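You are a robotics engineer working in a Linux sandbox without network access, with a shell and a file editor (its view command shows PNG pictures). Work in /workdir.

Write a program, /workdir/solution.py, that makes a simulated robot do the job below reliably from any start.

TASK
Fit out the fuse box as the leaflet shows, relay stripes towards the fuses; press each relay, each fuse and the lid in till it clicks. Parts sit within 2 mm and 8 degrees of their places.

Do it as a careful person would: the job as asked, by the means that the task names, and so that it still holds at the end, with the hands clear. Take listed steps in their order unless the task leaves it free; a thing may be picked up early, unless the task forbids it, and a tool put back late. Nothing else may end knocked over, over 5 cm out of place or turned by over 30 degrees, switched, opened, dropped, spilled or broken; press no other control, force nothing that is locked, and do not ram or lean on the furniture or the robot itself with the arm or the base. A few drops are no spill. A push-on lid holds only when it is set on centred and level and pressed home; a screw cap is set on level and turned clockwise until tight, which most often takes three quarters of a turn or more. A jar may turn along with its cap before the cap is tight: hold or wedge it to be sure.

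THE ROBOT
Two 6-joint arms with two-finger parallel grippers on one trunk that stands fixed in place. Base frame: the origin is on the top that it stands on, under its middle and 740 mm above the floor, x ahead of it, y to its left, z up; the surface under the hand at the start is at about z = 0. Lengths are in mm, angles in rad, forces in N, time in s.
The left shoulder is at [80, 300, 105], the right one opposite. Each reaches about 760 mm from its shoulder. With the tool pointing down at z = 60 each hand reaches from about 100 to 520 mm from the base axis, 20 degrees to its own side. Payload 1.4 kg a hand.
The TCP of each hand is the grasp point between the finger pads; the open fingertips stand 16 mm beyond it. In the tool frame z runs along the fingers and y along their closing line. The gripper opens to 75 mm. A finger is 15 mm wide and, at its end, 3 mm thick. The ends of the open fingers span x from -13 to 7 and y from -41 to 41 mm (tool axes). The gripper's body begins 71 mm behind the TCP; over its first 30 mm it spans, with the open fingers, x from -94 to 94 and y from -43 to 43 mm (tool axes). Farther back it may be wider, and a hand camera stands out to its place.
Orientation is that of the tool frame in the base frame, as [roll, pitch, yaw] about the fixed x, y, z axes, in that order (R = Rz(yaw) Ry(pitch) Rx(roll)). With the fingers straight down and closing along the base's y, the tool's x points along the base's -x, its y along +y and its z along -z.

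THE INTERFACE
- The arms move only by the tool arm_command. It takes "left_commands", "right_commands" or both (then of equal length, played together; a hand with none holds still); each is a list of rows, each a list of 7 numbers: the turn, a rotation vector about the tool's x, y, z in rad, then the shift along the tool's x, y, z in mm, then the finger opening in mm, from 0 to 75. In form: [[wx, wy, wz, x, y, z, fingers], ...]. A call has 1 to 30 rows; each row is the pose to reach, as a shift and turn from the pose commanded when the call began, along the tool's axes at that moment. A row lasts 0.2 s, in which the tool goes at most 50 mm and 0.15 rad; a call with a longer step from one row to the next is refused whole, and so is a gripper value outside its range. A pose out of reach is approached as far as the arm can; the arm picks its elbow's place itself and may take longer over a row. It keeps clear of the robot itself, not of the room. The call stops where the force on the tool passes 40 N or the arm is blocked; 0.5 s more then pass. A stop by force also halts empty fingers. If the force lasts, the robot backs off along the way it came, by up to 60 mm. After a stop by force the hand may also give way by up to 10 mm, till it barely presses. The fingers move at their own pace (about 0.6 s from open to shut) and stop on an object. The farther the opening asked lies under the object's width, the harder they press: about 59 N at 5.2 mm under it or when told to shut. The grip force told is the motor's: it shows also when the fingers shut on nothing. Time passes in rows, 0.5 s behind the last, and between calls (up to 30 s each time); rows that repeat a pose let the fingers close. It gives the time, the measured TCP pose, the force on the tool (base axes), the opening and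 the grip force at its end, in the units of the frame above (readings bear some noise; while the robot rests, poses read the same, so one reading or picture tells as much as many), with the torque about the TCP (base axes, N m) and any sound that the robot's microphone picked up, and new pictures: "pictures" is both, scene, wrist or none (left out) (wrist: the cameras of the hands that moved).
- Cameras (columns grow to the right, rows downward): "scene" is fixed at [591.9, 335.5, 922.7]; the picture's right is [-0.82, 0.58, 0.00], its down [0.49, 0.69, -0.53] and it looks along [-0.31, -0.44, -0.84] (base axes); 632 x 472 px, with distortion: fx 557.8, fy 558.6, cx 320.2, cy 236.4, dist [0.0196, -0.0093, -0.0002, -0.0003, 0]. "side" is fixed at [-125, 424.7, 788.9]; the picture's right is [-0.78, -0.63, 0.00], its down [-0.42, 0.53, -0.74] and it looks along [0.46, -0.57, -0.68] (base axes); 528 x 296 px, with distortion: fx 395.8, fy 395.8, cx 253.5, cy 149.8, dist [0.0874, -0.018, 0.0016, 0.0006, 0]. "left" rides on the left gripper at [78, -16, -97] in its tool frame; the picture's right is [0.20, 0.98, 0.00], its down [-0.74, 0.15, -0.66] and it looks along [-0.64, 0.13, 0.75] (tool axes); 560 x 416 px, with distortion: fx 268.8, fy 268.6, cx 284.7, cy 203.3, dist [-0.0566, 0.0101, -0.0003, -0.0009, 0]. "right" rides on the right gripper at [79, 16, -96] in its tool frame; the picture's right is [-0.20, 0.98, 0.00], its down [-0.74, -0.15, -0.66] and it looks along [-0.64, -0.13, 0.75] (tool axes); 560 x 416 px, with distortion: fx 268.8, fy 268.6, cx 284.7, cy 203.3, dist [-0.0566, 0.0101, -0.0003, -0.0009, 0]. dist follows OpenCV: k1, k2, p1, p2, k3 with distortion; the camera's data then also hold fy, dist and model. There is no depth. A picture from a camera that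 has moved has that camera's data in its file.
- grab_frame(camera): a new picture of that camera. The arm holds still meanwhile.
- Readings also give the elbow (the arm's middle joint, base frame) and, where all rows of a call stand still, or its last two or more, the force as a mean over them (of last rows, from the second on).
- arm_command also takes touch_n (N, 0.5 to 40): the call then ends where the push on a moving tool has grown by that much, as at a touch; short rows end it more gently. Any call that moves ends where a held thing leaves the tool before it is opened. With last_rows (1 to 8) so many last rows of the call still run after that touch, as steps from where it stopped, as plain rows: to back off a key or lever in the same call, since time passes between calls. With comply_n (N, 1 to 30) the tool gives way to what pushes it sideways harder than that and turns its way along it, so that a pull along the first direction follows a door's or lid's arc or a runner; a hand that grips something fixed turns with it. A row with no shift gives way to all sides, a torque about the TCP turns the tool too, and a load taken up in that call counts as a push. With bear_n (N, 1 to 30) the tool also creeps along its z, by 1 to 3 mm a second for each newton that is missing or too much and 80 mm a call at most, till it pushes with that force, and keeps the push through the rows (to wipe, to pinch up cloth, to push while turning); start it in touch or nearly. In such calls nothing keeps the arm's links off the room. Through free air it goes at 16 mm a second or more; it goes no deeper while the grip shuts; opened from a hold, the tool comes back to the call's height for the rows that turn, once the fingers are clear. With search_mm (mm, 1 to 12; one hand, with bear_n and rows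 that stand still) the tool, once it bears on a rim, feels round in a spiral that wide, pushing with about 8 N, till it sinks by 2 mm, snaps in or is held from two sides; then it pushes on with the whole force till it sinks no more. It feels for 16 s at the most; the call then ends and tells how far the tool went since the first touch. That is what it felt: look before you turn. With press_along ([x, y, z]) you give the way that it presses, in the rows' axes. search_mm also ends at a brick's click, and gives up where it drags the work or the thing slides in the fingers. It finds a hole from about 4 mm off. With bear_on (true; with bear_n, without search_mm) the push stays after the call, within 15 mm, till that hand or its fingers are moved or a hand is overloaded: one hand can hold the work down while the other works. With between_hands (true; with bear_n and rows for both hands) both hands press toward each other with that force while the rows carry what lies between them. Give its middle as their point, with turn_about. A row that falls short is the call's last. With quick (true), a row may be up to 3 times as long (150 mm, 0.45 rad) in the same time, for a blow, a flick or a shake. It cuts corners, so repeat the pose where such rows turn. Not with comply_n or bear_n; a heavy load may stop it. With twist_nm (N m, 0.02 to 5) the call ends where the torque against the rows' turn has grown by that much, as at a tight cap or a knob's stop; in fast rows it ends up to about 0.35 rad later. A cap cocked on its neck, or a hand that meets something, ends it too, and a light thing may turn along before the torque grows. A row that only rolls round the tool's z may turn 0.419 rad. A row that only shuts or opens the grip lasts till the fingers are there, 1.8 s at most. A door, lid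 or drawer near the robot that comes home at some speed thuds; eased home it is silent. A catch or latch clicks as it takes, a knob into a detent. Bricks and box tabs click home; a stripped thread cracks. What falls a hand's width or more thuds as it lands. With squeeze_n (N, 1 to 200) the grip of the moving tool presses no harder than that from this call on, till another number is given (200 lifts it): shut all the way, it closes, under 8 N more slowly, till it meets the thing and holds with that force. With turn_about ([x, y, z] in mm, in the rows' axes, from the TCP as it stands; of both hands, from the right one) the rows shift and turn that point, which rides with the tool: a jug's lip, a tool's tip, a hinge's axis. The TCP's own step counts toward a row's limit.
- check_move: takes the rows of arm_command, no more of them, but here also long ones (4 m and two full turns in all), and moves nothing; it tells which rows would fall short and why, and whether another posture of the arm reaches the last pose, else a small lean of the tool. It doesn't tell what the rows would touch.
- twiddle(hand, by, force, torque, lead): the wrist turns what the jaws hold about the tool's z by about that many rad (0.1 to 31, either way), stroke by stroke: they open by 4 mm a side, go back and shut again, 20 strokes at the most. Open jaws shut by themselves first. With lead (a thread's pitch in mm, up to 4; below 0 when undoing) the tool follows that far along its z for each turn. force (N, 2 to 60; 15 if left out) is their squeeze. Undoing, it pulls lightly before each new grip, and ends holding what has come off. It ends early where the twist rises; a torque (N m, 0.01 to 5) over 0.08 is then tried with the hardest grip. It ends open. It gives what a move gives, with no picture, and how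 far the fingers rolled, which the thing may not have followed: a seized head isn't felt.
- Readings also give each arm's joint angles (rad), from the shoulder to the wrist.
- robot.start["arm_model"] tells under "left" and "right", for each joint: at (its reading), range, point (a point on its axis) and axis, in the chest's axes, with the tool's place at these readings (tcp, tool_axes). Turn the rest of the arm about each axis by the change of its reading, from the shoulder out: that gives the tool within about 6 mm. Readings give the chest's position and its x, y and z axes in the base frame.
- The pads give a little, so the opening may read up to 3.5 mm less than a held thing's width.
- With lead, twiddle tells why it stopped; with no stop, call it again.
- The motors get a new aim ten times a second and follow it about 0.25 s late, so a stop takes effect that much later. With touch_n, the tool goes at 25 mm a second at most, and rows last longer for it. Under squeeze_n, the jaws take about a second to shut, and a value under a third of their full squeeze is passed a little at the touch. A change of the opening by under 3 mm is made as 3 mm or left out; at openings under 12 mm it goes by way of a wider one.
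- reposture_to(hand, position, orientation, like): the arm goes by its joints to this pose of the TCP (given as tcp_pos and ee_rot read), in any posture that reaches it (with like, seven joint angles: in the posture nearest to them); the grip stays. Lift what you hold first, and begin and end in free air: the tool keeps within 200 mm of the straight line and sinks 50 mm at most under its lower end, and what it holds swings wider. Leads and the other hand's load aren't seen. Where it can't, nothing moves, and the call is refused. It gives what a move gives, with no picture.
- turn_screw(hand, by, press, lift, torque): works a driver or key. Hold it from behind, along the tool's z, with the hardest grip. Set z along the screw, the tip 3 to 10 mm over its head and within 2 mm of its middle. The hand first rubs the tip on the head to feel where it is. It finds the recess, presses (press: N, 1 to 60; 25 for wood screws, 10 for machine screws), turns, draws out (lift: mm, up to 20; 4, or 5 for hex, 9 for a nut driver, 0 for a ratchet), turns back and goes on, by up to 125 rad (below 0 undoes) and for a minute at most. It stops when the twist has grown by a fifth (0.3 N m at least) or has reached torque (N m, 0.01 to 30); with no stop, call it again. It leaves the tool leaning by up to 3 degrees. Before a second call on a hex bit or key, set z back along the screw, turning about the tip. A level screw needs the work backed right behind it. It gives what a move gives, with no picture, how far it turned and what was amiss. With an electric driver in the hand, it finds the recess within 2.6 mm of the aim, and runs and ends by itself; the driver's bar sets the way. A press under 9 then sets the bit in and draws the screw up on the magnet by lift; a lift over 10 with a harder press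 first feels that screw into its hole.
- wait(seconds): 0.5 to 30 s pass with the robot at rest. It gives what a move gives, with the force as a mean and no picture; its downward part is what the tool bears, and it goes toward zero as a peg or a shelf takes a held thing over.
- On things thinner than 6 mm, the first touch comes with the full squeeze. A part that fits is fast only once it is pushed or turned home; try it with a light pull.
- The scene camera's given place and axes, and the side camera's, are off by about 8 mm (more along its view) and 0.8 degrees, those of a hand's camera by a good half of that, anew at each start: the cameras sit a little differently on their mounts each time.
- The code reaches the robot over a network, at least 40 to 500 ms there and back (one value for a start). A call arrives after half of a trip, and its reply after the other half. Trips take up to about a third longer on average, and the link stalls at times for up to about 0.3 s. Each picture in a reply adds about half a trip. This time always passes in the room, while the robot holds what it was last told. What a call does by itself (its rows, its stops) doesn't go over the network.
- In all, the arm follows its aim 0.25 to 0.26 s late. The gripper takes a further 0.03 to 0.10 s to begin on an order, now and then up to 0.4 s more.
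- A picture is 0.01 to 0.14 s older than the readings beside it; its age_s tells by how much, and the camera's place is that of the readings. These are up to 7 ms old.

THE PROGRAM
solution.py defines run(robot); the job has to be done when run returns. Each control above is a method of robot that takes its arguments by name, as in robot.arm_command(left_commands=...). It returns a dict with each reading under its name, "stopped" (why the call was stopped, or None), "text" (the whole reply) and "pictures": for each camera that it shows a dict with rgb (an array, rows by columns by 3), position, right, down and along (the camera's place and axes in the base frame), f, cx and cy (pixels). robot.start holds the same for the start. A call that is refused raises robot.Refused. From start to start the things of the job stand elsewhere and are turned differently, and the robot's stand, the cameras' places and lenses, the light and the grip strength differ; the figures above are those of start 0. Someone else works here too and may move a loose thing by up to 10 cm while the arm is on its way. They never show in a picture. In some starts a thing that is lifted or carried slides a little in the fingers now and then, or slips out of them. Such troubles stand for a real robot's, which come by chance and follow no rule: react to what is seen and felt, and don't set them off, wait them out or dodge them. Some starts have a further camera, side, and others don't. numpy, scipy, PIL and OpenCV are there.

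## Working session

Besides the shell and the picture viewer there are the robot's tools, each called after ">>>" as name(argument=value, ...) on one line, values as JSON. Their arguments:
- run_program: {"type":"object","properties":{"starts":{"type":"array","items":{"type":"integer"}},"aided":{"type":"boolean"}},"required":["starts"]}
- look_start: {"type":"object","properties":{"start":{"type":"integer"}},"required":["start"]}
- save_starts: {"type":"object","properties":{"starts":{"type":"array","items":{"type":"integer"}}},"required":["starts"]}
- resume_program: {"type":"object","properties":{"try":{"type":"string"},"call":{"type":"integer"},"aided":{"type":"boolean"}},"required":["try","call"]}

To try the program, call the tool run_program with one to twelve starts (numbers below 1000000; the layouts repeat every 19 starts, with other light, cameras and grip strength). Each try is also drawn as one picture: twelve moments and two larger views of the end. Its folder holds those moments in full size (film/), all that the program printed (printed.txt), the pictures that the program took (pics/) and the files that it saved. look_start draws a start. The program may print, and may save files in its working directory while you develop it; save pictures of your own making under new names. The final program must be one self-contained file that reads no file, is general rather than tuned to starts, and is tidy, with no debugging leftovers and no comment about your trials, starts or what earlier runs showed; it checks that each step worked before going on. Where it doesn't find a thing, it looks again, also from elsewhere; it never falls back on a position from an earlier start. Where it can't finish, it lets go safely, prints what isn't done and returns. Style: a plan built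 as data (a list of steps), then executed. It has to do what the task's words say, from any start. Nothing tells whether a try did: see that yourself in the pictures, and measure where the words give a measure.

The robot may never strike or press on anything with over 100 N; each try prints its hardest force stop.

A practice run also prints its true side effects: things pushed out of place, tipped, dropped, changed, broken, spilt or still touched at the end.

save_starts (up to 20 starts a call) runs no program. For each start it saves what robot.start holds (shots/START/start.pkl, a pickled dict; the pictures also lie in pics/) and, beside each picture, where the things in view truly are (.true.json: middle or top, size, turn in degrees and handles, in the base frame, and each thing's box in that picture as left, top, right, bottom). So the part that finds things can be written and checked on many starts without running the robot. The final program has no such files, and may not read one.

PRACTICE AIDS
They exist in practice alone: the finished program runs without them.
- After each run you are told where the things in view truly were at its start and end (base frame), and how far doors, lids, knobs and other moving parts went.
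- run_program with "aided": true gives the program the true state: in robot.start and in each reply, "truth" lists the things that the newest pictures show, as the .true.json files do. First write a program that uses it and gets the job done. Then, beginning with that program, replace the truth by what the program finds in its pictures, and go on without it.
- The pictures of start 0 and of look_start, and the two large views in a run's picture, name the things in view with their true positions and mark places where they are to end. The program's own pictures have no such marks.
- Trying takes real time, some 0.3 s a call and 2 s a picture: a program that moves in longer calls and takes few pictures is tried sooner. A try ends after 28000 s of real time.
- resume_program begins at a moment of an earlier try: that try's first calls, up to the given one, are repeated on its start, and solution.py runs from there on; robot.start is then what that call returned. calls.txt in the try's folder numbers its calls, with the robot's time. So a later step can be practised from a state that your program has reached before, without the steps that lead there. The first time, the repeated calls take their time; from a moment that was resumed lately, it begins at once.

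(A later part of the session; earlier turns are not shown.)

```bash
cd /workdir; cat src/f_rig.py src/g_scene.py
```

```text
# ------------------------------------------------------------------ moving

def paced(way, side, stride):
    """Rows along a way of joint angles: eased at both ends, `stride` mm at the most."""
    frames = forward(side, way)
    moves = np.linalg.norm(np.diff(frames[:, :3, 3], axis=0), axis=1) / stride
    turns = Rotation.from_matrix(np.swapaxes(frames[:-1, :3, :3], 1, 2) @ frames[1:, :3, :3]).magnitude() / 0.135
    covered = np.r_[0, np.cumsum(np.maximum(moves, turns) + 1e-9)]
    count = math.ceil(covered[-1] + (1 if covered[-1] > 1.5 else 0))
    speeds = np.ones(count)
    speeds[[0, -1]] = 0.5
    marks = np.cumsum(speeds) / speeds.sum() * covered[-1]
    return np.stack([np.interp(marks, covered, joint) for joint in way.T], -1)


class Rig:
    """Both arms, their way to the robot and the blocks that they keep clear of."""

    def __init__(self, robot):
        self.robot = robot
        self.left, self.right = self.arms = [Arm("left"), Arm("right")]
        self.routes = 0
        self.clicked = False  # whether the last that was heard of a push fit was that it took
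        self.note(robot.start)

    def note(self, reply):
        for sound in re.findall("snap|pop", str(reply.get("heard"))):
            self.clicked = sound == "snap"
        for arm in self.arms:
            arm.read(reply)

    def other(self, arm):
        return self.right if arm is self.left else self.left

    def blocks(self, without=()):
        raise NotImplementedError

    def room_at(self, arm, without=(), alone=False, fingers=True, shy=15):
        """A function that tells, for joint angles, how many mm the arm and its load stay clear.

        The robot keeps a distance from its own body, which is allowed for with `shy` mm.
        """
        blocks = self.blocks(without)
        others, other_radii = arm_balls(self.other(arm), self.other(arm).q)
        coarse = (other_radii > 5) | (np.arange(len(others)) % 5 == 0)
        others, other_radii = others[coarse], np.maximum(other_radii[coarse], 7)

        def room(q):
            points, radii = arm_balls(arm, q, fingers)
            least = np.minimum(body_room(points, radii) - shy, barred_room(arm, q))
            points, radii = points[..., 3:, :], radii[3:]
            least = np.min([least, distance(points, radii, blocks), (points[..., 2] - radii).min(-1)], 0)
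            return least if alone else np.minimum(least, apart(points, radii, others, other_radii) - 5)

        return room

    def send(self, arm, path, trembling=0, then=()):
        """Plays rows of joint angles; gives the reason why they were stopped, if they were.

        A tremor that dies away is laid on the last so many rows; the rows `then` follow these.
        """
        swings = np.r_[np.zeros(len(path) - trembling), np.linspace(1, 0, trembling), np.zeros(len(then))]
        path = np.vstack([path, *then])
        shaken = path + np.outer(swings * (-1) ** np.arange(len(path)), TREMOR)
        for k in range(0, len(path), 30):
            piece = shaken[k:k + 30]
            try:
                reply = self.robot.arm_command(**{arm.name + "_commands": arm.rows(piece)})
            except self.robot.Refused as refusal:
                arm.aim = None
                raise Trouble(f"a move was refused: {refusal}") from refusal
            stop = reply["stopped"] or next((why for key, why in reply.items() if "out of reach" in key), None)
            known = not stop and arm.aim is not None
            if known:
                arm.passed(path[k:k + 30])
            arm.aim = forward(arm.side, piece[-1]) if known else None
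            self.note(reply)
            if stop:
                return stop
        return None

    def permitted(self, arm, path):
        """Whether the robot would take these joint angles; it is asked where they come near its body."""
        if body_room(*arm_balls(arm, path)).min() > 60:
            return True
        path = path[np.linspace(0, len(path) - 1, min(len(path), 30)).round().astype(int)]
        try:
            short = re.search(r"\(row (\d+):", self.robot.check_move(**{arm.name + "_commands": arm.rows(path)})["text"])
        except self.robot.Refused:
            return True
        if short:
            arm.barred.append(path[int(short[1]) - 1])
        return not short

    def anchor(self, arm):
        """Commands the pose that the arm is in, so that the command is known again; in free air only."""
        aim = forward(arm.side, np.clip(arm.q, JOINT_LOW + 0.02, JOINT_HIGH - 0.02))
        try:
            self.note(self.robot.reposture_to(
                hand=arm.name, position=aim[:3, 3].tolist(), like=np.insert(arm.q, 2, 0).tolist(),
                orientation=Rotation.from_matrix(aim[:3, :3]).as_euler("xyz").tolist()))
            arm.aim = aim
        except self.robot.Refused:
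            arm.aim = None

    def aimed(self, arm):
        """The joint angles from which the next move starts."""
        return arm.q if arm.aim is None else inverse(arm.side, arm.aim)

    def way_to(self, arm, goal, margin=14, then=None):
        """Rows of a free way to a frame, from which the arm can go straight on to the frame `then`."""
        if arm.slack(goal) < 0:
            raise Trouble("out of reach")
        if arm.aim is None:
            self.anchor(arm)
        last = arm.joints(blend(goal, goal if then is None else then, 4))
        for _ in range(5):
            if barred_room(arm, last).min() < 0:
                break
            self.routes += 1
            corners = route(self.aimed(arm), arm.joints(goal), self.room_at(arm), margin, self.routes)
            legs = [paced(np.linspace(a, b, 60), arm.side, 42) for a, b in zip(corners, corners[1:])]
            path = np.vstack([row for leg in legs for row in (leg, leg[-1:])])
            if self.permitted(arm, np.vstack([path, last])):
                return path
        raise Trouble("too near the robot's body")

    def travel(self, arm, goal, margin=14, then=None):
        stop = self.send(arm, self.way_to(arm, goal, margin, then))
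        if stop:
            raise Trouble(f"stopped on the way: {stop}")

    def straight(self, arm, goal, stride):
        """Rows of the straight way to a frame."""
        start = self.aimed(arm)
        way = np.vstack([start, arm.joints(blend(arm.links(start)[-1], goal, 24))])
        if not np.isfinite(way).all():
            raise Trouble("out of reach")
        return paced(way, arm.side, stride)

    def line(self, arm, goal, stride=20):
        """Goes straight to a frame; gives the reason why it was stopped, if it was."""
        return self.send(arm, self.straight(arm, goal, stride))

    def ease(self, arm, goal, stride=20):
        """As line, but comes to rest closer to the frame than friction would let it."""
        way = self.straight(arm, goal, stride)
        return self.send(arm, np.vstack([way, np.tile(way[-1], (12, 1))]), 12)

    def grip(self, arm, opening):
        if opening != arm.jaws:
            arm.jaws = opening
            self.send(arm, np.array([self.aimed(arm)]))

    def rise(self, arm, height):
        """Goes straight up, also where the command lies deeper than the tool."""
        top = arm.tool[2, 3] + height
        for _ in range(4):
            lack = top - arm.tool[2, 3]
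            if lack < 6:
                break
            start = arm.links(self.aimed(arm))[-1]
            steps = [step for step in np.arange(lack + 3, 5, -8) if arm.slack(shift(z=step) @ start) > 0]
            if not steps:
                break
            stop = self.line(arm, shift(z=steps[0]) @ start, 14)
            if stop and arm.load is not None:
                raise Trouble(f"stopped while lifting: {stop}")
        if arm.aim is None:
            self.anchor(arm)

    def picture(self, arm):
        picture = Picture(self.robot.grab_frame(camera=arm.name)["pictures"][arm.name], arm.tool @ arm.mount)
        corners = arm_corners(arm, True) + arm_corners(self.other(arm), False)
        picture.solids = [solid(place(inv(picture.pose), points)) for points in corners]
        picture.arm, picture.q = arm, arm.q
        arm.casts.append(picture.wood[:2] - WOOD)
        picture.cast = np.median(arm.casts, 0)
        return picture

    def viewpoints(self, arm, target, distances, margin=25):
        """Free tool frames from which the camera has the target in clear view, and how steeply each looks."""
        yaw, tilt, roll, far = grid(rad(np.arange(0, 360, 15)), rad(np.arange(-45, 46, 15)), rad(np.arange(-30, 31, 15)), distances)
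        frames = turn(2, yaw) @ turn(0, roll) @ DOWN @ turn(1, tilt)
        sights = frames[:, :3, :3] @ arm.mount[:3, :3] @ [0, -0.26, 0.966]
        eyes = target - sights * far[:, None]
        frames[:, :3, 3] = eyes - frames[:, :3, :3] @ arm.mount[:3, 3]
        good = (sights[:, 2] < -0.55) & (arm.slack(frames) > 0.1)
        frames, sights, eyes = frames[good], sights[good], eyes[good]
        q = arm.joints(frames)
        good = self.room_at(arm)(q) > margin
        others = arm_balls(self.other(arm), self.other(arm).q)
        middles, radii = arm_balls(arm, q)
        for k in np.flatnonzero(good):
            good[k] = not (hidden(eyes[k], target[None], middles[k, :16], radii[:16] + 25)[0]
                           or hidden(eyes[k], target[None], others[0], others[1] + 25)[0])
        ways = target + (eyes[:, None] - target) * np.linspace(0.25, 0.9, 8)[:, None]
        good &= distance(ways, 0, self.blocks(("unknown",))) > 12
        return frames[good], -sights[good, 2]

    def face(self, arm, target, distances, margin=25, unlike=()):
        """Takes the camera to a steep view of the target that isn't far to go, nor like the given postures."""
        frames, steep = self.viewpoints(arm, np.array(target, float), distances, margin)
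        if not len(frames):
            raise Trouble("no place to look from")
        q = arm.joints(frames)
        scores = 3 * steep - 0.3 * np.linalg.norm((q - arm.q) * [1, 1, 1, 0.6, 0.6, 0.3], axis=1)
        if len(unlike):
            scores += 3 * np.linalg.norm((q[:, None] - unlike) * [1.5, 1.5, 1.5, 1, 1.3, 0.5], axis=-1).min(1)
        self.travel(arm, frames[scores.argmax()], margin - 5)


# ------------------------------------------------------------ finding things

class Thing:
    """A part or the lid. Its frame is in the room while it rests, on the tool while it is held."""

    def __init__(self, colour, T, fit=1.0):
        self.colour, self.kind, self.T, self.fit = colour, KINDS[colour], T, fit
        self.striped = self.kind != "relay"  # whether it is known which way round it is

    def read_stripe(self, picture, T):
        """Turns a relay's frame to its stripe, if the picture shows that at T; gives the turn."""
        scores = stripe_scores(picture, T)
        quarters = turn(2, scores.argmax() * math.pi / 2 * (scores.max() > 0.15))
        self.T, self.striped = self.T @ quarters, self.striped or scores.max() > 0.15
        return quarters

    @property
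    def middle(self):
        return spot(self.T, SHAPES[self.kind].middle)

    def blocks(self):
        thick, wide, tall = BODY[self.kind]
        x, y = {"fuse": (1, 12.5), "relay": (10, 10), "lid": (60, 135)}[self.kind]
        return [block(self.T, [-thick / 2, -wide / 2, 0], [thick / 2, wide / 2, tall]),
                block(self.T, [-x, -y, -PINS[self.kind]], [x, y, 0])]

    def balls(self):
        return block_balls(self.blocks(), 12 if self.kind == "lid" else 5)


class Chart:
    """A square of the table seen from above: rows along y, columns along x."""

    def __init__(self, middle, half, step):
        self.corner, self.step = np.array(middle[:2], float) - half + step / 2, step
        self.x, self.y = np.meshgrid(*(c + np.arange(0, 2 * h, step) for c, h in zip(self.corner, np.broadcast_to(half, 2))))

    def views(self, pictures, heights):
        """For each picture: where the cells at these heights are in it, and how good its view of them is."""
        points = np.stack(np.broadcast_arrays(self.x, self.y, heights), -1).reshape(-1, 3)
        for picture in pictures:
            local = place(inv(picture.pose), points)
            lengths = np.linalg.norm(local, axis=1)
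            steep = (picture.pose[2, 3] - points[:, 2]) / lengths
            at = picture.project(local).reshape(*self.x.shape, 2).astype(np.float32)
            worth = (steep * 300 / lengths) ** 4 * (steep > 0.55) * (local[:, 2] > 0.55 * lengths) * (lengths < 560)
            if worth.any():
                yield picture, at, (worth.reshape(self.x.shape) * sample(picture.free, at)).astype(np.float32)

    def merge(self, pictures, heights, measure):
        """The mean over all views of a measure that is taken of each picture's tones on the chart."""
        total, weight = 0 * np.atleast_3d(measure(np.zeros(self.x.shape + (3,), np.float32))), np.full(self.x.shape + (1,), 1e-3, np.float32)
        for picture, at, worth in self.views(pictures, heights):
            total = total + np.atleast_3d(measure(sample(picture.tones, at))) * worth[..., None]
            weight += worth[..., None]
        return total / weight

    def match(self, image, shapes, yaws):
        """For each yaw, the best place for a pattern of rectangles as a score and a frame, the best first."""
        reach = max(math.hypot(abs(x) + a, abs(y) + b) for x, y, a, b, _ in shapes)
        size = 2 * math.ceil(reach / self.step) + 1
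        pattern = drawing([size * self.step / 2] * 2, self.step, shapes)
        pattern /= pattern[pattern > 0].sum()
        found = []
        for yaw in yaws:
            turned = cv2.warpAffine(pattern, cv2.getRotationMatrix2D((size // 2, size // 2), -math.degrees(yaw), 1), (size, size))
            _, score, _, cell = cv2.minMaxLoc(cv2.filter2D(image, -1, turned, borderType=cv2.BORDER_CONSTANT))
            found.append((score, planar(*self.corner + np.array(cell) * self.step, yaw)))
        return sorted(found, key=lambda each: -each[0])


TABLE = (340, -70), np.array([370, 590])  # the middle and half size of what the arms can reach
ALL_ROUND = rad(np.arange(0, 360, 4))


def find_box(picture, usable):
    """Seeks the box all over a picture whose own place may be known only roughly; gives what track_print does."""
    chart = Chart(picture.at_height([picture.centre - [0, 60]], BOX_HEIGHT)[0], 330, 2.5)

    def lines(tones):
        light, plain = tones[..., 2], blur(likeness(tones, "metal"), 2)
        return np.clip(blur(light, 0.8) - blur(light, 2), -0.05, 0.1) * plain * ramp(blur(light, 5), 0.3, -0.2)

    image = chart.merge([picture], BOX_HEIGHT, lines)[..., 0]
    shapes = [(x, y, a + (value > 0), b + (value > 0), value) for x, y, a, b, value in print_shapes()]
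    for _, ground in chart.match(image, shapes, ALL_ROUND)[:4]:
        guess = shift(z=BOX_HEIGHT) @ ground
        box, count, weight = seek_print(picture, guess, np.ones(len(PRINT_POINTS), bool), 48)
        if box[2, 2] > 0.97 and count > max(0.6 * usable(box).sum(), 60):
            slipped = max(track_print(picture, box @ shift(x), usable(box @ shift(x)))[1] for x in (-62, 62))
            if count > 1.08 * slipped:
                return box, count, weight
    return None, 0, None


def find_holder(pictures):
    """The frame under the middle of the board that holds parts, or None."""
    def holes(tones):
        dark = cv2.morphologyEx(tones[..., 2], cv2.MORPH_BLACKHAT, np.ones((27, 27)))
        return ramp(dark, 0.1, 0.6) * ramp(blur(tones[..., 1], 12), 0.1, 0.25)

    slots = SLOTS["fuse"] + SLOTS["relay"]
    shapes = [(0, 0, 110, 85, -0.05)] + [(x, y, a + 4, b + 4, -0.3) for x, y, a, b in slots] + [(*slot, 1) for slot in slots]
    chart = Chart(*TABLE, 2)
    _, T = chart.match(chart.merge(pictures, HOLDER[2], holes)[..., 0], shapes, ALL_ROUND)[0]
    chart = Chart(T[:2, 3], 165, 1)
    score, T = chart.match(chart.merge(pictures, HOLDER[2], holes)[..., 0], shapes, yaw_of(T) + rad(np.arange(-3, 3.1, 0.5)))[0]
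    return T if score > 0.25 else None


def find_leaflet(pictures):
    """The frame in the middle of the leaflet's foot, x pointing behind it, or None."""
    chart = Chart(*TABLE, 3)
    image = chart.merge(pictures, 0, lambda tones: likeness(tones, "metal") * ramp(tones[..., 2], -0.6, -0.1))[..., 0]
    score, T = chart.match(image, [(6, 0, 24, 240, -1), (15, 0, 15, 210, 1)], rad(np.arange(-30, 31, 1.5)))[0]
    return T if score > 0.55 else None


def find_lid(pictures, floor):
    """The lid, where it waits on the table, or None."""
    def bar(tones):
        dark = cv2.morphologyEx(tones[..., 2], cv2.MORPH_BLACKHAT, np.ones((13, 13)))
        return ramp(dark, 0.1, 0.5) * blur(likeness(tones, "metal"), 10)

    chart = Chart(*TABLE, 2.5)
    image = chart.merge(pictures, LID_TOP + 10, bar)[..., 0] * cv2.erode(np.float32(floor(chart.x, chart.y) == 0), np.ones((25, 25)))
    score, T = chart.match(image, [(0, 0, 22, 55, -0.35), (0, 0, 7, 40, 1)], ALL_ROUND[:45])[0]
    return Thing("black", shift(z=LID_TOP) @ T) if score > 0.2 else None


def find_parts(pictures, chart, floor, colours):
    """What may be parts of these colours; floor(x, y) is the height that they rest at, NaN where none can."""
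    heights = floor(chart.x, chart.y)
    radii = np.hypot(*np.meshgrid(*[np.arange(-16, 17) * chart.step] * 2))
    disc, ring = (radii < 10).astype(np.float32), ((radii > 25) & (radii < 32)).astype(np.float32)
    for kind, lift in (("fuse", np.where(heights == HOLDER[2], 18, 7)), ("relay", 23)):
        own = [colour for colour in colours if KINDS[colour] == kind]
        if not own:
            continue
        images = chart.merge(pictures, np.nan_to_num(heights) + lift, lambda tones: np.dstack([likeness(tones, c) for c in own]))
        for colour, image in zip(own, np.moveaxis(images, -1, 0)):
            blobs = cv2.filter2D(image, -1, disc / disc.sum() - ring / ring.sum()) * np.isfinite(heights)
            for _ in range(6):
                cell = np.unravel_index(blobs.argmax(), blobs.shape)
                if blobs[cell] < 0.15:
                    break
                near = np.array([chart.x[cell], chart.y[cell], heights[cell]])
                blobs[np.hypot(chart.x - near[0], chart.y - near[1]) < 20] = 0
                poses = ("flat", "sunk") if near[2] == HOLDER[2] else ("flat", "upright") if kind == "relay" else ("flat",)
                fits = [locate(picture, kind, colour, near, poses) for picture in best_views(pictures, near + [0, 0, 10])[:2]]
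                if fits:
                    yield Thing(colour, max(fits, key=lambda each: each[1])[0], np.mean([share for _, share in fits]))


def best_views(pictures, point):
    """The pictures that show a point and its surroundings, the nearest and steepest first."""
    around = point + np.array([[0, 0, 0], [16, 0, 0], [-16, 0, 0], [0, 16, 0], [0, -16, 0]])
    ways = [(picture.pose[:3, 3] - point, picture) for picture in pictures if picture.sees(around).all()]
    return [picture for way, picture in sorted(ways, key=lambda each: -each[0][2] ** 2 / np.linalg.norm(each[0]) ** 3)]
```

```bash
cd /workdir; cat src/h_plan.py src/i_bench.py
```

```text
# ------------------------------------------------------------ choosing grips

Grip = collections.namedtuple("Grip", "arm frame width opening ready score")  # the tool's frame on the thing


def pinch(point, yaw, tilt, roll=0.0):
    """Tool frames with the pads at a point. A negative tilt lowers the camera."""
    return shift(*point) @ turn(2, yaw) @ turn(0, roll) @ DOWN @ turn(1, tilt) @ shift(*-PAD)


def lowest(frames, balls):
    return (place(frames, balls[:, :3])[..., 2] - balls[:, 3]).min(-1)


def table_grips(part):
    """Ways to take a resting part: tool frames, the width between the pads, and which allow a handover."""
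    T, (thick, wide, tall), pins = part.T, BODY[part.kind], PINS[part.kind]
    if abs(T[2, 2]) > 0.7:
        tilts = [-50, -45, -40, 25, 30, 35]
        holds = [(1, [0, 0, tall / 2], wide)] + [(0, [0, 0, tall / 2], thick)] * (part.kind == "relay")
    else:
        tilts = [-45, -35, -25, -12, 0, 12, 22, 32]
        holds = [(1, [0, 0, 6], wide)] + [(2, [0, y, (tall - pins) / 2], tall + pins) for y in ((-8, 8) if part.kind == "fuse" else (0,))]
    for axis, point, width in holds:
        yaw, tilt, roll = grid(math.atan2(-T[0, axis], T[1, axis]) + np.array([0, math.pi]), rad(tilts), rad([-5, 0, 5]))
        frames = pinch(spot(T, point), yaw, tilt, roll)
        if abs(T[2, 2]) > 0.7:
            yield frames, width, np.zeros(len(frames), bool), abs(roll)
            continue
        headward = frames[:, :3, 0] @ T[:3, 2] > 0
        ready = (axis == 1) & np.where(headward, tilt > rad(-15), tilt < rad(-20))
        for height in ([0.5] if part.kind == "fuse" else [6, 12]):
            drop = lowest(frames, hand_balls(width)[:2 * len(FINGER_BALLS)]) - (T[2, 3] - thick / 2 + height)
            yield shift(z=-drop) @ frames, width, ready, abs(roll) + 0.15 * abs(tilt) + 0.1 * (axis == 2) + 0.005 * height


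def choose_grips(rig, part, arms):
    """The grips on a resting part that are in reach and clear of other things, the surest first."""
    blocks, found = rig.blocks((part,)) + ROBOT, []
    for frames, width, ready, awkward in table_grips(part):
        for arm in arms:
            reach = np.minimum(arm.slack(frames), arm.slack(shift(z=50) @ frames))
            own = np.flatnonzero(reach > 0.04)
            if not len(own):
                continue
            q = arm.joints(frames[own])
            room = rig.room_at(arm, (part,), alone=True, fingers=False, shy=0)(q)
            ease = 8 * np.minimum(reach[own] - 0.3, 0) + 0.1 * np.minimum(body_room(*arm_balls(arm, q, False)) - 35, 0)
            for play in (7, 4.5, 2.5):
                fingers = hand_balls(width + 2 * play)[:2 * len(FINGER_BALLS)]
                clear = np.minimum(distance(place(frames[own], fingers[:, :3]), fingers[:, 3], blocks), room / 2)
                scores = np.minimum(clear, play) + ease - 10 * awkward[own]
                found += [Grip(arm, inv(part.T) @ frames[k], width, width + 2 * play, ready[k] and arm is rig.left, score)
                          for k, score, free in zip(own, scores, clear) if free > 1.2]
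    return sorted(found, key=lambda grip: -grip.score)


def choose_bed(rig, arm):
    """The tool frame at which an arm can let go of its part, so that it lies free and handy for the left hand."""
    part = arm.load
    x, y = grid(np.arange(110, 480, 22.0), np.arange(-260, 300, 22.0))
    beds = np.c_[x, y, 0 * x + 4][:, None]
    free = np.minimum(np.minimum(distance(beds, 0, rig.blocks()), distance(beds, 55, ROBOT)), 75)
    handy = free - 0.06 * np.hypot(x - 260, y - 80) - 0.03 * np.hypot(x - arm.tool[0, 3], y - arm.tool[1, 3])
    index, yaw, raised, rolled = grid(np.argsort(-handy)[:40], rad(np.arange(0, 360, 30)), rad([0, 10, 20, 30, 45, 60]),
                                      rad([0, 180] if part.kind == "fuse" else [0, 90, 180, 270]))
    grounds = planar(x[index], y[index], yaw)
    frames = grounds @ turn(1, raised) @ rests(part.kind)["flat"] @ turn(2, rolled) @ inv(part.T)
    again = np.max([rig.left.slack(grounds @ pinch([5, 0, 5], turned, rad(tilt))) for turned, tilt in ((0, 0), (math.pi, -25))], 0)
    good = frames[:, 2, 2] < -0.6
    frames, scores = frames[good], (handy[index] / 15 - 5 * raised + 8 * np.minimum(again, 0.4))[good]
    balls = np.vstack([hand_balls(arm.opening + 16)[:2 * len(FINGER_BALLS)], part.balls()])
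    frames = shift(z=1 - lowest(frames, balls)) @ frames
    reach = np.minimum(arm.slack(frames), arm.slack(shift(z=50) @ frames))
    scores += np.where(reach > 0.08, 8 * np.minimum(reach, 0.3), -99) + 3 * np.minimum(lowest(frames, HAND_BALLS) / 20, 1)
    order = np.argsort(-scores)[:400]
    order = order[reach[order] > 0.08]
    if len(order):
        room = rig.room_at(arm, alone=True, fingers=False)(arm.joints(frames[order]))
        clear = np.minimum(room, distance(place(frames[order], balls[:, :3]), balls[:, 3], rig.blocks()))
        best = np.argmax(np.where(clear > 6, scores[order] + np.minimum(clear, 25) / 5, -999))
        if clear[best] > 6:
            return frames[order[best]]
    raise Trouble("no free place to lay a part on")


def head_grip(arm, kind, socket, closing):
    """The tool's frame on a part, closing along the part's x (0) or y (1), that best reaches its socket."""
    yaw, tilt = grid(rad(np.array([90, 270]) - 90 * closing), rad([-30, -25, -20, -15, -10, 0, 10]))
    grips = pinch([0, 0, BODY[kind][2] - 9], yaw, tilt)
    reach = np.min([arm.slack(shift(z=z) @ socket @ grips) for z in (-8, 50)], 0)
    if reach.max() < 0.02:
        raise Trouble("the socket is out of reach")
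    return grips[np.argmax(np.where(reach > 0.02, np.minimum(reach, 0.3) - 0.5 * abs(tilt + rad(14)), -9))]


def choose_meeting(rig, grips):
    """Where a part is best held for passing it on, with these tool frames on it: low, over bare table."""
    random = np.random.default_rng(rig.routes)
    frames = shift(*random.uniform([120, -150, 90], [420, 250, 260], (20000, 3)).T)
    frames[:, :3, :3] = Rotation.from_quat(random.normal(size=(len(frames), 4))).as_matrix()
    rooms, blocks = [rig.room_at(arm, alone=True) for arm in rig.arms], rig.blocks()
    for _ in range(5):
        tools = [(arm, room, frames @ grip @ shift(z=-back)) for arm, room, grip in zip(rig.arms, rooms, grips) for back in (0, 55)]
        scores = np.min([arm.slack(T) for arm, _, T in tools], 0)
        keep = np.argsort(-(np.minimum(scores, 0.35) - frames[:, 2, 3] / 2500))[:120]
        frames, scores = frames[keep], scores[keep]
        for arm, room, T in tools:
            scores = np.minimum(scores, np.nan_to_num(room(arm.joints(T[keep])) / 100, nan=-9))
        bare = distance(frames[:, None, :3, 3] * [1, 1, 0], 0, blocks)
        order = np.argsort(-(np.minimum(scores, 0.35) - frames[:, 2, 3] / 1500 + np.minimum(bare, 50) / 800))[:15]
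        best, score = frames[order[0]], scores[order[0]]
        nudges = shift(*random.normal(0, 15, (3, 15 * 40)))
        nudges[:, :3, :3] = Rotation.from_rotvec(random.normal(0, 0.1, (len(nudges), 3))).as_matrix()
        frames = np.vstack([best[None], np.repeat(frames[order], 40, 0) @ nudges])
    return best, score


def lid_grip(rig, lid):
    """The right hand's grip on the lid's handle, and the seat, of two, that it reaches best with it."""
    arm = rig.right
    yaw, tilt, way = grid(rad([90, 270]), rad(np.arange(-30, 31, 5)), rad([0, 180]))
    grips = pinch([0, 0, 0], yaw, tilt)
    grips = shift(z=2.5 - lowest(grips, hand_balls(0)[:len(FINGER_BALLS)])) @ grips
    seats = SOCKETS["lid"][0] @ turn(2, way)
    reach = np.min([arm.slack(shift(z=z) @ T @ grips) for T in (lid.T, rig.box @ seats) for z in (-8, 65)], 0)
    best = np.argmax(np.minimum(reach, 0.3) - 0.3 * abs(tilt + rad(10)))
    return Grip(arm, grips[best], BODY["lid"][0], 36, reach[best] > 0.03, 9), seats[best]


# ------------------------------------------------------- knowing the table

PARK = np.array([-0.5, -0.25, 1.25, 1.35, 1.57, 0])
LOOKS = {"right": [(310, -110), (330, -430), (490, -150), (120, -90)],
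         "left": [(330, 110), (120, 110), (280, 350), (510, 300), (510, 90)]}
BLIND_SPOT = block(ROOM, [-200, 410, 0], [110, 900, 200])  # beside the left arm
UNSEEN = [block(ROOM, [170, -800, 0], [800, 800, 72]), block(ROOM, [0, -200, 0], [800, 200, 52])]


def within(T, x, y, low, high):
    """Which places lie in a rectangle that is given in the frame T."""
    local = place(inv(T), np.stack([x, y, 0 * x], -1))[..., :2]
    return ((local > low) & (local < high)).all(-1)


class Bench(Rig):
    """The robot and what it knows of the things on its table."""

    def __init__(self, robot):
        super().__init__(robot)
        self.boxes, self.views = [], []  # the places that the box has had, and all views of its print
        self.holder = self.leaflet = self.lid = None
        self.parts = []  # the loose ones
        self.seated = []  # with their frames on the box
        self.surveyed = False

    @property
    def box(self):
        return self.boxes[-1]

    def blocks(self, without=()):
        edge = 520 if self.holder is None else max(self.holder[1, 3] + 340, 450)
        blocks = [ROBOT[0], BLIND_SPOT, block(ROOM, [-200, edge, 0], [900, 1200, 160]), block(ROOM, [300, edge + 80, 0], [900, 1200, 300])]
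        if not self.surveyed and "unknown" not in without:
            blocks += UNSEEN
        if self.leaflet is not None:
            blocks.append(block(self.leaflet @ turn(1, rad(20)), [-3, -216, -70], [200, 216, 286]))
        elif "unknown" not in without:
            blocks.append(block(shift(465) @ turn(1, rad(20)), [0, -900, -50], [300, 900, 900]))
        if self.holder is not None:
            blocks.append(block(self.holder, [-HOLDER[0], -HOLDER[1], 0], HOLDER))
        if self.boxes and "box" not in without:
            blocks += [block(self.box, [-x, -y, -BOX_HEIGHT], [x, y, z]) for x, y, z in ((135, 60, 0), (150, 68, -43))]
            blocks += [block(self.box, [-150, -15, -BOX_HEIGHT], [0, 15, -8])]
            blocks += [(self.box @ T, half) for part in self.seated for T, half in part.blocks()[:1 + (part.kind == "lid")]]
        return blocks + [b for thing in self.parts + [self.lid] if thing is not None and thing not in without for b in thing.blocks()]

    def floor(self, x, y):
        """The height at which a loose part would rest; NaN where none is to be looked for."""
        heights = np.zeros_like(x)
        if self.holder is not None:
            heights[within(self.holder, x, y, -np.array(HOLDER[:2]), HOLDER[:2])] = HOLDER[2]
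        heights[within(self.box, x, y, [-158, -68], [150, 68])] = np.nan
        heights[within(self.box, x, y, [-130, -55], [130, 55])] = BOX_HEIGHT
        for part in self.seated:
            half = SHAPES[part.kind].half[:2] + 7
            heights[within(self.box @ part.T, x, y, -half, half)] = np.nan
        if self.leaflet is not None:
            heights[within(self.leaflet, x, y, [-8, -218], [400, 218])] = np.nan
        if self.lid is not None:
            heights[within(self.lid.T, x, y, [-66, -141], [66, 141])] = np.nan
        heights[(x < 104) & (abs(y) > 192) | (np.hypot(x, y) < 66)] = np.nan
        return heights

    def park(self, arm):
        if abs(arm.q - PARK).max() > 0.08:
            self.travel(arm, arm.links(PARK)[-1], 25)

    def usable(self, picture, box):
        """Which points of the print neither the robot nor a part hides."""
        bodies = [(box @ T, half) for part in self.seated for T, half in part.blocks()[:1]]
        bodies += [(arm.tool @ T, half) for arm in self.arms if arm.load is not None
                   for T, half in arm.load.blocks()[:1 + (arm.load.kind != "lid")]]
        corners = np.stack(grid(*[[-1, 1]] * 3), -1)
        solids = [solid(place(inv(picture.pose) @ T, corners * (half + 0.6))) for T, half in bodies]
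        return picture.sees(PRINT_POINTS, box) & ~shaded(place(inv(picture.pose) @ box, PRINT_POINTS), solids)

    def view_box(self, arm, picture, play):
        """Learns from a picture where the box is and how the arm errs; tells whether it showed the print."""
        count = 0
        if self.boxes:
            box, count, sharpness = seek_print(picture, self.box, self.usable(picture, self.box), play)
        if not count or count < max(0.6 * self.usable(picture, box).sum(), 60):
            box, count, sharpness = find_box(picture, functools.partial(self.usable, picture))
        if not count:
            return False
        if not self.boxes or np.linalg.norm(place(box, PRINT_POINTS) - place(self.box, PRINT_POINTS), axis=1).max() > play:
            self.boxes.append(planar(*box[:2, 3], yaw_of(box), BOX_HEIGHT))
        self.views.append(dict(arm=arm.name, q=arm.q, lag=arm.lag, seen=inv(picture.pose) @ box,
                               place=len(self.boxes) - 1, weight=view_weight(arm.tool, box, sharpness)))
        self.boxes = calibrate(self.arms, self.boxes, self.views)
        return True

    def find_box(self, arm):
        """Looks for the box where it was, then all over the table."""
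        places = [self.box[:2, 3]] * 2 if self.boxes else []
        postures = []
        for x, y in places + LOOKS["right"] + LOOKS["left"][:2] + [(230, -230), (400, -20)]:
            try:
                self.face(arm, (x, y, 30), (260, 300), 35, postures[:1] if len(places) and len(postures) == 1 else ())
            except Trouble:
                continue
            postures.append(arm.q)
            if self.view_box(arm, self.picture(arm), 8 if self.surveyed else 64):
                return
        raise Trouble("the box is not to be seen")

    def calibrate(self, arm):
        """Views the print of the box from postures that differ as much as they can; gives the pictures."""
        if not self.boxes:
            self.find_box(arm)
        pictures, good = [], 0
        while good < 7:
            if len(pictures) == 12:
                raise Trouble("too few views of the box")
            self.face(arm, self.box[:3, 3], (200, 260), 45 if good < 2 else 35, [picture.q for picture in pictures])
            pictures.append(self.picture(arm))
            good += self.view_box(arm, pictures[-1], 64 if good < 3 else 24)
        return pictures

    def look_around(self, arm, pictures):
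        """Adds to the pictures what the arm can see of the table; the left one keeps to its side."""
        chart, fresh = Chart(*TABLE, 10), pictures
        x, y = chart.x, chart.y
        reach = (np.hypot(x - 80, y - 200) < 550) & (y < 440) | (np.hypot(x - 220, y + 290) < 250)
        bare = (x > 25) & (np.hypot(x, y) > 75) & ((x > 115) | (abs(y) < 190))
        blind = np.float32(reach & bare & ((y > 0) | (arm is self.right)))
        blind *= np.random.default_rng(self.routes).uniform(0.7, 1, x.shape)
        self.park(self.other(arm))
        for _ in range(14):
            for _, _, worth in chart.views(fresh, 10):
                blind *= ramp(cv2.erode(worth, np.ones((3, 3))), 0.25, 0.06)
            wants, fresh = blur(blind, 4) * (blind > 0.3), []
            if wants.max() < 0.03:
                break
            target = np.array([x.flat[wants.argmax()], y.flat[wants.argmax()], 0])
            try:
                self.face(arm, target, (250, 300, 350), 25)
                fresh.append(self.picture(arm))
            except Trouble:
                blind[np.hypot(x - target[0], y - target[1]) < 45] = 0
            blind[np.hypot(x - target[0], y - target[1]) < 25] = 0
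            pictures += fresh

    def survey(self):
        """Calibrates both arms on the box and finds all things."""
        self.boxes, self.views, pictures = [], [], []
        for arm in self.arms:
            self.fit_camera(arm)
        for arm in (self.right, self.left):
            self.park(self.other(arm))
            pictures += self.calibrate(arm)
        for arm in self.arms:
            self.look_around(arm, pictures)
        for picture in pictures:
            picture.pose = picture.arm.links(picture.q)[-1] @ picture.arm.mount
        arms = {arm.name: arm for arm in self.arms}
        misses = [gap(arms[view["arm"]].links(view["q"])[-1] @ arms[view["arm"]].mount @ view["seen"], self.boxes[view["place"]])[0]
                  for view in self.views]
        if np.sort(misses)[-2] > 4:
            raise Trouble("the views of the box disagree")
        self.take_stock(pictures)

    def fit_camera(self, arm):
        """Finds how the camera sits on the hand."""
        self.grip(arm, OPEN)
        fits = [fit_mount([self.picture(arm)], MOUNTS[arm.name], OPEN)]
        for x, y in LOOKS[arm.name]:
            if fits[-1][1] > 0.55:
                break
            self.park(self.other(arm))
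            self.face(arm, (x, y, 0), (300, 340), 35)
            fits.append(fit_mount([self.picture(arm)], MOUNTS[arm.name], OPEN))
        arm.mount = max(fits, key=lambda fit: fit[1])[0]

    def look_again(self):
        """Finds all things anew, from other places than before."""
        self.surveyed, pictures = False, []
        for arm in self.arms:
            self.look_around(arm, pictures)
        self.surveyed = True
        self.find_box(self.right)
        self.take_stock(pictures)

    def take_stock(self, pictures):
        """Finds the things in pictures of the whole table."""
        self.leaflet, self.holder, self.lid, self.parts = find_leaflet(pictures), find_holder(pictures), None, []
        if not any(part.kind == "lid" for part in self.seated):
            self.lid = find_lid(pictures, self.floor)
        wanted = self.wanted()
        for part in self.loose_parts(pictures, Chart(*TABLE, 2)):
            if wanted[part.colour] > 0 or part.fit > 0.55:
                wanted[part.colour] -= 1
                self.parts.append(part)
        self.surveyed = True

    def wanted(self):
        """How many parts of each colour aren't in the box yet."""
        return collections.Counter(FUSES + RELAYS) - collections.Counter(part.colour for part in self.seated)

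    def loose_parts(self, pictures, chart):
        """The parts that the pictures show on a chart, the surest first."""
        kept = []
        for part in sorted(find_parts(pictures, chart, self.floor, list(self.wanted())), key=lambda each: -each.fit):
            if part.T[2, 2] > 0.7 and abs(part.T[2, 3] - HOLDER[2]) < 5:
                slots = place(self.holder, [(x, y, HOLDER[2]) for x, y, _, _ in SLOTS[part.kind]])
                if np.linalg.norm(slots - part.T[:3, 3], axis=1).min() > 8:
                    continue
            if part.fit > 0.3 and all(np.linalg.norm(part.middle - other.middle) > 20 for other in kept):
                kept.append(part)
        return kept

    def inspect(self, part):
        """Looks closely at a part and its neighbours; gives the part as it is found, or None."""
        postures = []
        for arm in (self.left, self.left, self.right):
            try:
                self.park(self.other(arm))
                self.face(arm, part.middle, (170, 200, 240), 20, postures if arm is self.left else ())
            except Trouble:
                continue
            postures.append(arm.q)
            found = [new for new in self.loose_parts([self.picture(arm)], Chart(part.middle, 140, 2)) if new.fit > 0.45]
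            self.parts = found + [old for old in self.parts if all(np.linalg.norm(new.middle - old.middle) > 20 for new in found)]
            alike = [new for new in found if new.colour == part.colour]
            same = [new for new in alike if np.linalg.norm(new.middle - part.middle) < 20]
            if same:
                return same[0]
            if alike and len(postures) > 1:
                break
        self.parts = [old for old in self.parts if old is not part]
        return None

    def pick_out(self, colour):
        """A loose part of this colour that has just been seen from close by."""
        def ease(part):
            return max([grip.score + 3 * grip.ready for grip in choose_grips(self, part, self.arms)], default=-9) + 10 * min(part.fit, 0.6)

        for search in range(3):
            for _ in range(4):
                own = [part for part in self.parts if part.colour == colour]
                part = self.inspect(max(own, key=ease)) if own else None
                if part is not None:
                    return part
            if search < 2:
                self.look_again()
        raise Trouble(f"no {colour} {KINDS[colour]} is to be seen")
```

```bash
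cd /workdir; cat src/j_job.py
```

```text
# ---------------------------------------------------------------- the work

PRESSES = (9, 15, 20, 24, 28, 32)  # N, one after the other till the thing clicks
HOVER = shift(z=48)  # from where the hand works to where it comes and goes
BESIDE = np.array([2.2, 2.2])  # where a thing is sure to miss its socket
PECKS = 10  # at a socket
TRIES = 6  # for each step


def between_pads(thing, T):
    """The frame T of a thing on the tool, as the closing pads square and centre it."""
    axis = abs(T[1, :3]).argmax()
    lean = np.cross(T[:3, axis] * np.sign(T[1, axis]), [0, 1, 0])
    middle = spot(T, SHAPES[thing.kind].middle)
    T = shift(*middle) @ frame([*lean, 0, 0, 0]) @ shift(*-middle) @ T
    return shift(y=-spot(T, [0, 0, (BODY[thing.kind][2] - PINS[thing.kind]) / 2 * (axis == 2)])[1]) @ T


class Search:
    """Where a socket lies from where it is seen, as odds that each miss changes."""

    def __init__(self, kind):
        self.places = np.stack(np.meshgrid(*[np.arange(-3.5, 3.51, 0.1)] * 2), -1)
        squares = (self.places ** 2).sum(-1)
        self.odds = np.exp(-squares / 0.5) + 0.04 * np.exp(-squares / 3.5)
        self.play = np.array(PLAYS[kind])
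        self.strays = [np.zeros(2)] * 2  # of the hand, from its aims

    def catches(self, at):
        """For each place of the socket, how likely the thing goes in when it comes down at a point."""
        return ramp(abs(self.places - at) - self.play, 0.3, -0.3).prod(-1)

    def missed(self, aim, at):
        self.odds *= 1 - 0.9 * self.catches(at)
        self.strays.append(at - aim)

    def best(self):
        """The aim that promises most."""
        chances = cv2.filter2D(self.odds, -1, blur(self.catches(0), 2), borderType=cv2.BORDER_CONSTANT)
        return self.places.reshape(-1, 2)[chances.argmax()] - np.mean(self.strays[-5:], 0)


class Job(Bench):
    """The steps of the plan and the moves that they are made of."""

    def holds(self, arm):
        """Whether the fingers are shut on something."""
        return arm.jaws == 0 and arm.opening > 4

    def shut(self, arm, thing, T, width):
        """Shuts the fingers on a thing whose frame in the room is T."""
        self.grip(arm, 0)
        if not -3.5 < arm.opening - width < 2:
            missed = arm.opening
            self.grip(arm, min(width + 12, OPEN))
            raise Trouble(f"the fingers shut to {missed:.0f} mm on the {thing.colour} {thing.kind}")
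        arm.load = Thing(thing.colour, between_pads(thing, inv(arm.tool) @ T))

    def check_load(self, arm, picture=None):
        """Makes sure that the hand still holds its thing, and sees where it sits between the fingers."""
        if not self.holds(arm):
            raise Trouble(f"the {arm.load.colour} {arm.load.kind} has left the fingers")
        picture = picture or self.picture(arm)
        for play in (3, 9):
            T, share = locate_held(picture, arm.load, arm.tool, play)
            if share > 0.55:
                break
        if share > 0.35:
            arm.load.T = T
            if arm.load.kind == "relay":
                arm.load.read_stripe(picture, arm.tool @ T)
        return share

    def follow(self, arm, thing):
        """Looks again at a thing that the hand hovers over."""
        picture = self.picture(arm)
        x, y, yaw = grid(*[np.arange(-7.5, 7.6, 1.25)] * 2, rad(np.arange(-6, 7, 3)))
        frames = planar(thing.middle[0] + x, thing.middle[1] + y, yaw) @ shift(*-thing.middle[:2]) @ thing.T
        scores = outline_scores(picture, thing.kind, thing.colour, frames) - 0.004 * np.hypot(x, y)
        T, share = fit_resting(picture, thing.kind, thing.colour, frames[scores.argmax()])
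        if share < 0.4:
            raise Trouble(f"the {thing.colour} {thing.kind} is no longer where it was")
        thing.T = T

    def pick(self, thing, grip):
        """Takes a resting thing and lifts it."""
        arm = grip.arm
        self.park(self.other(arm))
        self.grip(arm, grip.opening)
        self.travel(arm, HOVER @ thing.T @ grip.frame)
        self.follow(arm, thing)
        tips = lowest(thing.T @ grip.frame, hand_balls(grip.opening))
        top = thing.middle[2] + (abs(thing.T[2, :3]) * SHAPES[thing.kind].half).sum()
        over = shift(z=max(top + 6, 26) - tips)
        self.ease(arm, over @ thing.T @ grip.frame)
        if grip.score < 4:
            self.follow(arm, thing)
            self.ease(arm, over @ thing.T @ grip.frame)
        goal = thing.T @ grip.frame
        stop = self.ease(arm, shift(z=-0.5) @ goal, 7)
        if stop or arm.tool[2, 3] > goal[2, 3] + 4.5:
            raise Trouble(f"the fingers met something above the {thing.colour} {thing.kind}")
        self.shut(arm, thing, thing.T, grip.width)
        self.parts = [part for part in self.parts if part is not thing]
        self.lid = None if thing is self.lid else self.lid
        self.rise(arm, 55)
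        self.check_load(arm)

    def lay_down(self, arm):
        """Lays the part that the hand holds on a free place of the table."""
        self.park(self.other(arm))
        bed = choose_bed(self, arm)
        self.travel(arm, HOVER @ bed, then=bed)
        self.line(arm, bed, 9)
        part, T = arm.load, arm.tool @ arm.load.T
        self.grip(arm, min(arm.opening + 16, OPEN))
        arm.load = None
        middle = spot(T, SHAPES[part.kind].middle)
        self.rise(arm, 50)
        self.parts.append(Thing(part.colour, planar(*middle[:2], math.atan2(-T[1, 2], -T[0, 2])) @ rests(part.kind)["flat"]))

    def fetch(self, colour):
        """Gets a part into the left hand, held so that the right hand can take it by its head."""
        for moves in range(5):
            part = self.pick_out(colour)
            grips = choose_grips(self, part, self.arms)
            least = min(2, grips[0].score - 2) if grips else 0
            grip = self.first_possible(part, [grip for grip in grips if grip.ready and grip.score > least] + grips)
            if grip is not None and grip.ready:
                return self.pick(part, grip)
            if grip is None:
                part, grip = self.in_the_way(part)
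            self.pick(part, grip)
            self.lay_down(grip.arm)
        raise Trouble(f"the {colour} {KINDS[colour]} doesn't come to lie handily")

    def first_possible(self, part, grips):
        """The first of the grips on a part to which the robot finds a way, or None."""
        failures = 0
        for grip in grips:
            arm, goal = grip.arm, part.T @ grip.frame
            if barred_room(arm, arm.joints(np.array([goal, HOVER @ goal]))).min() > 0 and failures < 15:
                try:
                    self.park(self.other(arm))
                    self.grip(arm, grip.opening)
                    self.way_to(arm, HOVER @ goal, then=goal)
                    return grip
                except Trouble:
                    failures += 1
        return None

    def in_the_way(self, part):
        """A neighbour that keeps the fingers from a part, and a grip on it."""
        for other in sorted(self.parts, key=lambda each: np.linalg.norm(each.middle - part.middle))[1:3]:
            if np.linalg.norm(other.middle - part.middle) < 70:
                other = self.inspect(other)
                grip = self.first_possible(other, choose_grips(self, other, self.arms)) if other else None
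                if grip is not None:
                    return other, grip
        raise Trouble(f"the fingers can't get at the {part.colour} {part.kind}")

    def offer(self, socket):
        """Brings the hands together; gives the right one's grip and the part's frame as that hand sees it."""
        left, right = self.arms
        part = left.load
        for _ in range(4):
            closing = int(abs(part.T[1, 0]) > 0.7)
            grip = head_grip(right, part.kind, self.box @ socket, closing)
            self.grip(right, BODY[part.kind][closing] + 15)
            holds = [part.T] + [part.T @ turn(2, math.pi)] * (part.kind == "fuse")
            meetings = [(*choose_meeting(self, (inv(T), grip)), T) for T in holds]
            meeting, ease, part.T = max(meetings, key=lambda each: min(each[1], 0.3) - each[0][2, 3] / 1500)
            if ease < 0.12:
                raise Trouble("no place for the hands to meet")
            self.travel(left, meeting @ inv(part.T))
            self.check_load(left)
            if gap(left.tool @ part.T, meeting)[1] > rad(45):
                continue
            self.travel(right, left.tool @ part.T @ grip @ shift(z=-55))
            self.line(right, left.tool @ part.T @ grip @ shift(z=-32))
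            picture = self.picture(right)
            T, share = locate_offered(picture, part, left.tool @ part.T)
            if share < 0.4:
                T = left.tool @ part.T
            turned = part.kind == "relay" and part.read_stripe(picture, T)[0, 0] < 0.5
            if part.striped and not turned:
                return grip, T
            self.line(right, right.tool @ shift(z=-25))
            self.park(right)
            if not part.striped:
                break
        raise Trouble("the relay's stripe can't be made out")

    def hand_over(self, socket):
        """Passes the part from the left hand to the right one."""
        left, right = self.arms
        part, width = left.load, left.opening
        grip, T = self.offer(socket)
        stop = self.ease(right, T @ grip, 8)
        if stop or gap(right.tool, T @ grip)[0] > 4 or not self.holds(left):
            raise Trouble("the right hand didn't get round the part")
        self.shut(right, part, T, BODY[part.kind][abs(grip[:3, 1]).argmax()])
        left.load, right.load.striped = None, True
        self.grip(left, width + 14)
        self.line(left, left.tool @ shift(z=-50))
        self.park(left)
        self.check_load(right)

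    def sight(self, arm, socket):
        """The frame at which the held thing would touch its socket, as the hand's camera sees it now, or None."""
        picture = self.picture(arm)
        self.check_load(arm, picture)
        usable = self.usable(picture, self.box)
        box, count, _ = track_print(picture, self.box, usable, (5, 3, 1.5), np.r_[rad([0.4] * 3), [2] * 3])
        return box @ socket @ shift(z=STROKE[arm.load.kind]) if count > max(30, 0.45 * usable.sum()) else None

    def hover(self, arm, socket):
        """Brings the thing close over its socket; gives what sight does."""
        for _ in range(3):
            self.travel(arm, HOVER @ self.box @ socket @ shift(z=STROKE[arm.load.kind]) @ inv(arm.load.T))
            mouth = self.sight(arm, socket)
            if mouth is not None:
                self.ease(arm, mouth @ shift(z=8) @ inv(arm.load.T))
                mouth = self.sight(arm, socket)
            if mouth is not None:
                return mouth
            self.rise(arm, 45)
            self.find_box(arm)
        raise Trouble("the socket can't be made out")

    def peck(self, arm, mouth, at):
        """Sets the thing down lightly at a point of the socket's mouth, the first joint's play taken up to one side."""
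        def rows(heights):
            return arm.joints(mouth @ shift(*at, heights) @ inv(arm.load.T))

        aside = rows([2, 3.5, 3.5])
        aside[1:, 0] -= 6 * PLAY
        if self.send(arm, aside) or self.send(arm, rows(np.r_[3, 3, np.linspace(2.5, 0.2, 14)]), 14, rows([-1, -2.5, -4, -5])):
            raise Trouble("the hand met something at the socket")

    def height(self, arm, mouth):
        return (inv(mouth) @ arm.tool @ arm.load.T)[2, 3]

    def feel(self, arm, socket):
        """As sight, while the thing stands on the box: that tells how far from the camera it is."""
        mouth = self.sight(arm, socket)
        if mouth is None:
            raise Trouble("the box is no longer where it was")
        ray = spot(arm.tool @ arm.load.T, SHAPES[arm.load.kind].middle) - (arm.tool @ arm.mount)[:3, 3]
        return shift(*ray * self.height(arm, mouth) / (ray @ mouth[:3, 2])) @ mouth

    def insert(self, arm, socket):
        """Finds the socket with the thing that the hand holds, and presses the thing in till it clicks."""
        thing, self.clicked = arm.load, False
        for _ in range(2):
            search = Search(thing.kind)
            self.peck(arm, self.hover(arm, socket), BESIDE)
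            mouth = self.feel(arm, socket)
            for _ in range(PECKS):
                aim = search.best()
                self.peck(arm, mouth, aim)
                if self.press(arm, mouth):
                    break
                mouth = self.feel(arm, socket)
                search.missed(aim, (inv(mouth) @ arm.tool @ thing.T)[:2, 3])
            if self.clicked:
                return
            self.rise(arm, 45)
        raise Trouble(f"the {thing.colour} {thing.kind} doesn't go in")

    def bear(self, arm, mouth, force):
        """Keeps the thing upright where it is, and bears down on it with a force."""
        thing = arm.load
        T = mouth @ shift(*(inv(mouth) @ arm.tool @ thing.T)[:3, 3]) @ inv(thing.T)
        way = np.linspace(self.aimed(arm), arm.pressing(T, spot(thing.T, [0, 0, -5]), force), 4)[1:]
        return self.send(arm, np.vstack([way, np.tile(way[-1], (4, 1))]), 7)

    def press(self, arm, mouth):
        """Presses ever harder till the thing clicks, if it sinks in at all, and lets up; tells whether it sank in."""
        for force in PRESSES:
            stop = self.bear(arm, mouth, force)
            sunk = self.clicked or self.height(arm, mouth) < -1.3 - 0.08 * force
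            if stop or self.clicked or not sunk or not self.holds(arm):
                break
        self.bear(arm, mouth, 2)
        if self.clicked:
            self.bear(arm, mouth, 0)
        return sunk

    def let_go(self, arm, socket):
        """Leaves the hand's thing in its socket."""
        self.seated.append(Thing(arm.load.colour, socket))
        self.grip(arm, arm.opening + 10)
        arm.load = None
        self.rise(arm, 45)

    def fit(self, colour, number):
        """Puts a relay or a fuse into the socket with this number."""
        socket = SOCKETS[KINDS[colour]][number - 1]
        if any(part.T is socket for part in self.seated):
            return
        self.fetch(colour)
        self.hand_over(socket)
        self.insert(self.right, socket)
        self.let_go(self.right, socket)

    def close(self):
        """Presses the lid onto the box."""
        arm = self.right
        self.park(self.left)
        self.grip(arm, OPEN)
        self.find_box(arm)
        if self.lid is None:
            self.look_again()
        if self.lid is None:
            raise Trouble("the lid is not to be seen")
        self.face(arm, self.lid.middle, (190, 220), 20)
        T, share = locate(self.picture(arm), "lid", "black", self.lid.T[:3, 3], ["sunk"], 12)
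        if share < 0.4:
            self.lid = None
            raise Trouble("the lid is no longer where it was")
        self.lid.T = T
        grip, socket = lid_grip(self, self.lid)
        self.pick(self.lid, grip)
        self.insert(arm, socket)
        self.let_go(arm, socket)

    def withdraw(self):
        """Takes the hands out of the way."""
        for arm in self.arms:
            self.park(arm)

    def recover(self):
        """After trouble: gets the hands free and empty."""
        for arm in self.arms:
            if not self.holds(arm):
                arm.load = None
        for arm in (self.right, self.left):
            if self.room_at(arm)(arm.q) < 15:
                near = self.room_at(arm, alone=True)(arm.q) > 15
                if near:
                    self.line(arm, arm.tool @ shift(z=-45))
                else:
                    self.rise(arm, 45)
        for arm in self.arms:
            if arm.load is not None and arm.load.kind != "lid":
                self.lay_down(arm)


PLAN = ([("find the things", Job.survey, ())]
        + [(f"relay {k}, {colour}", Job.fit, (colour, k)) for k, colour in enumerate(RELAYS, 1)]
        + [(f"fuse {k}, {colour}", Job.fit, (colour, k)) for k, colour in enumerate(FUSES, 1)]
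        + [("lid", Job.close, ()), ("hands clear", Job.withdraw, ())])


def attempt(job, name, step, arguments):
    """Does a step, trying again after trouble; tells whether it got done."""
    for tries in range(TRIES):
        try:
            if tries:
                job.recover()
            step(job, *arguments)
            return True
        except Trouble as trouble:
            print(f"{name}: {trouble}")
    return False


def run(robot):
    job = Job(robot)
    for done, (name, step, arguments) in enumerate(PLAN):
        if not attempt(job, name, step, arguments):
            attempt(job, "letting go", Job.withdraw, ())
            print("Not done:", "; ".join(name for name, _, _ in PLAN[done:-1]))
            return
    print("All relays, all fuses and the lid have clicked home.")
```

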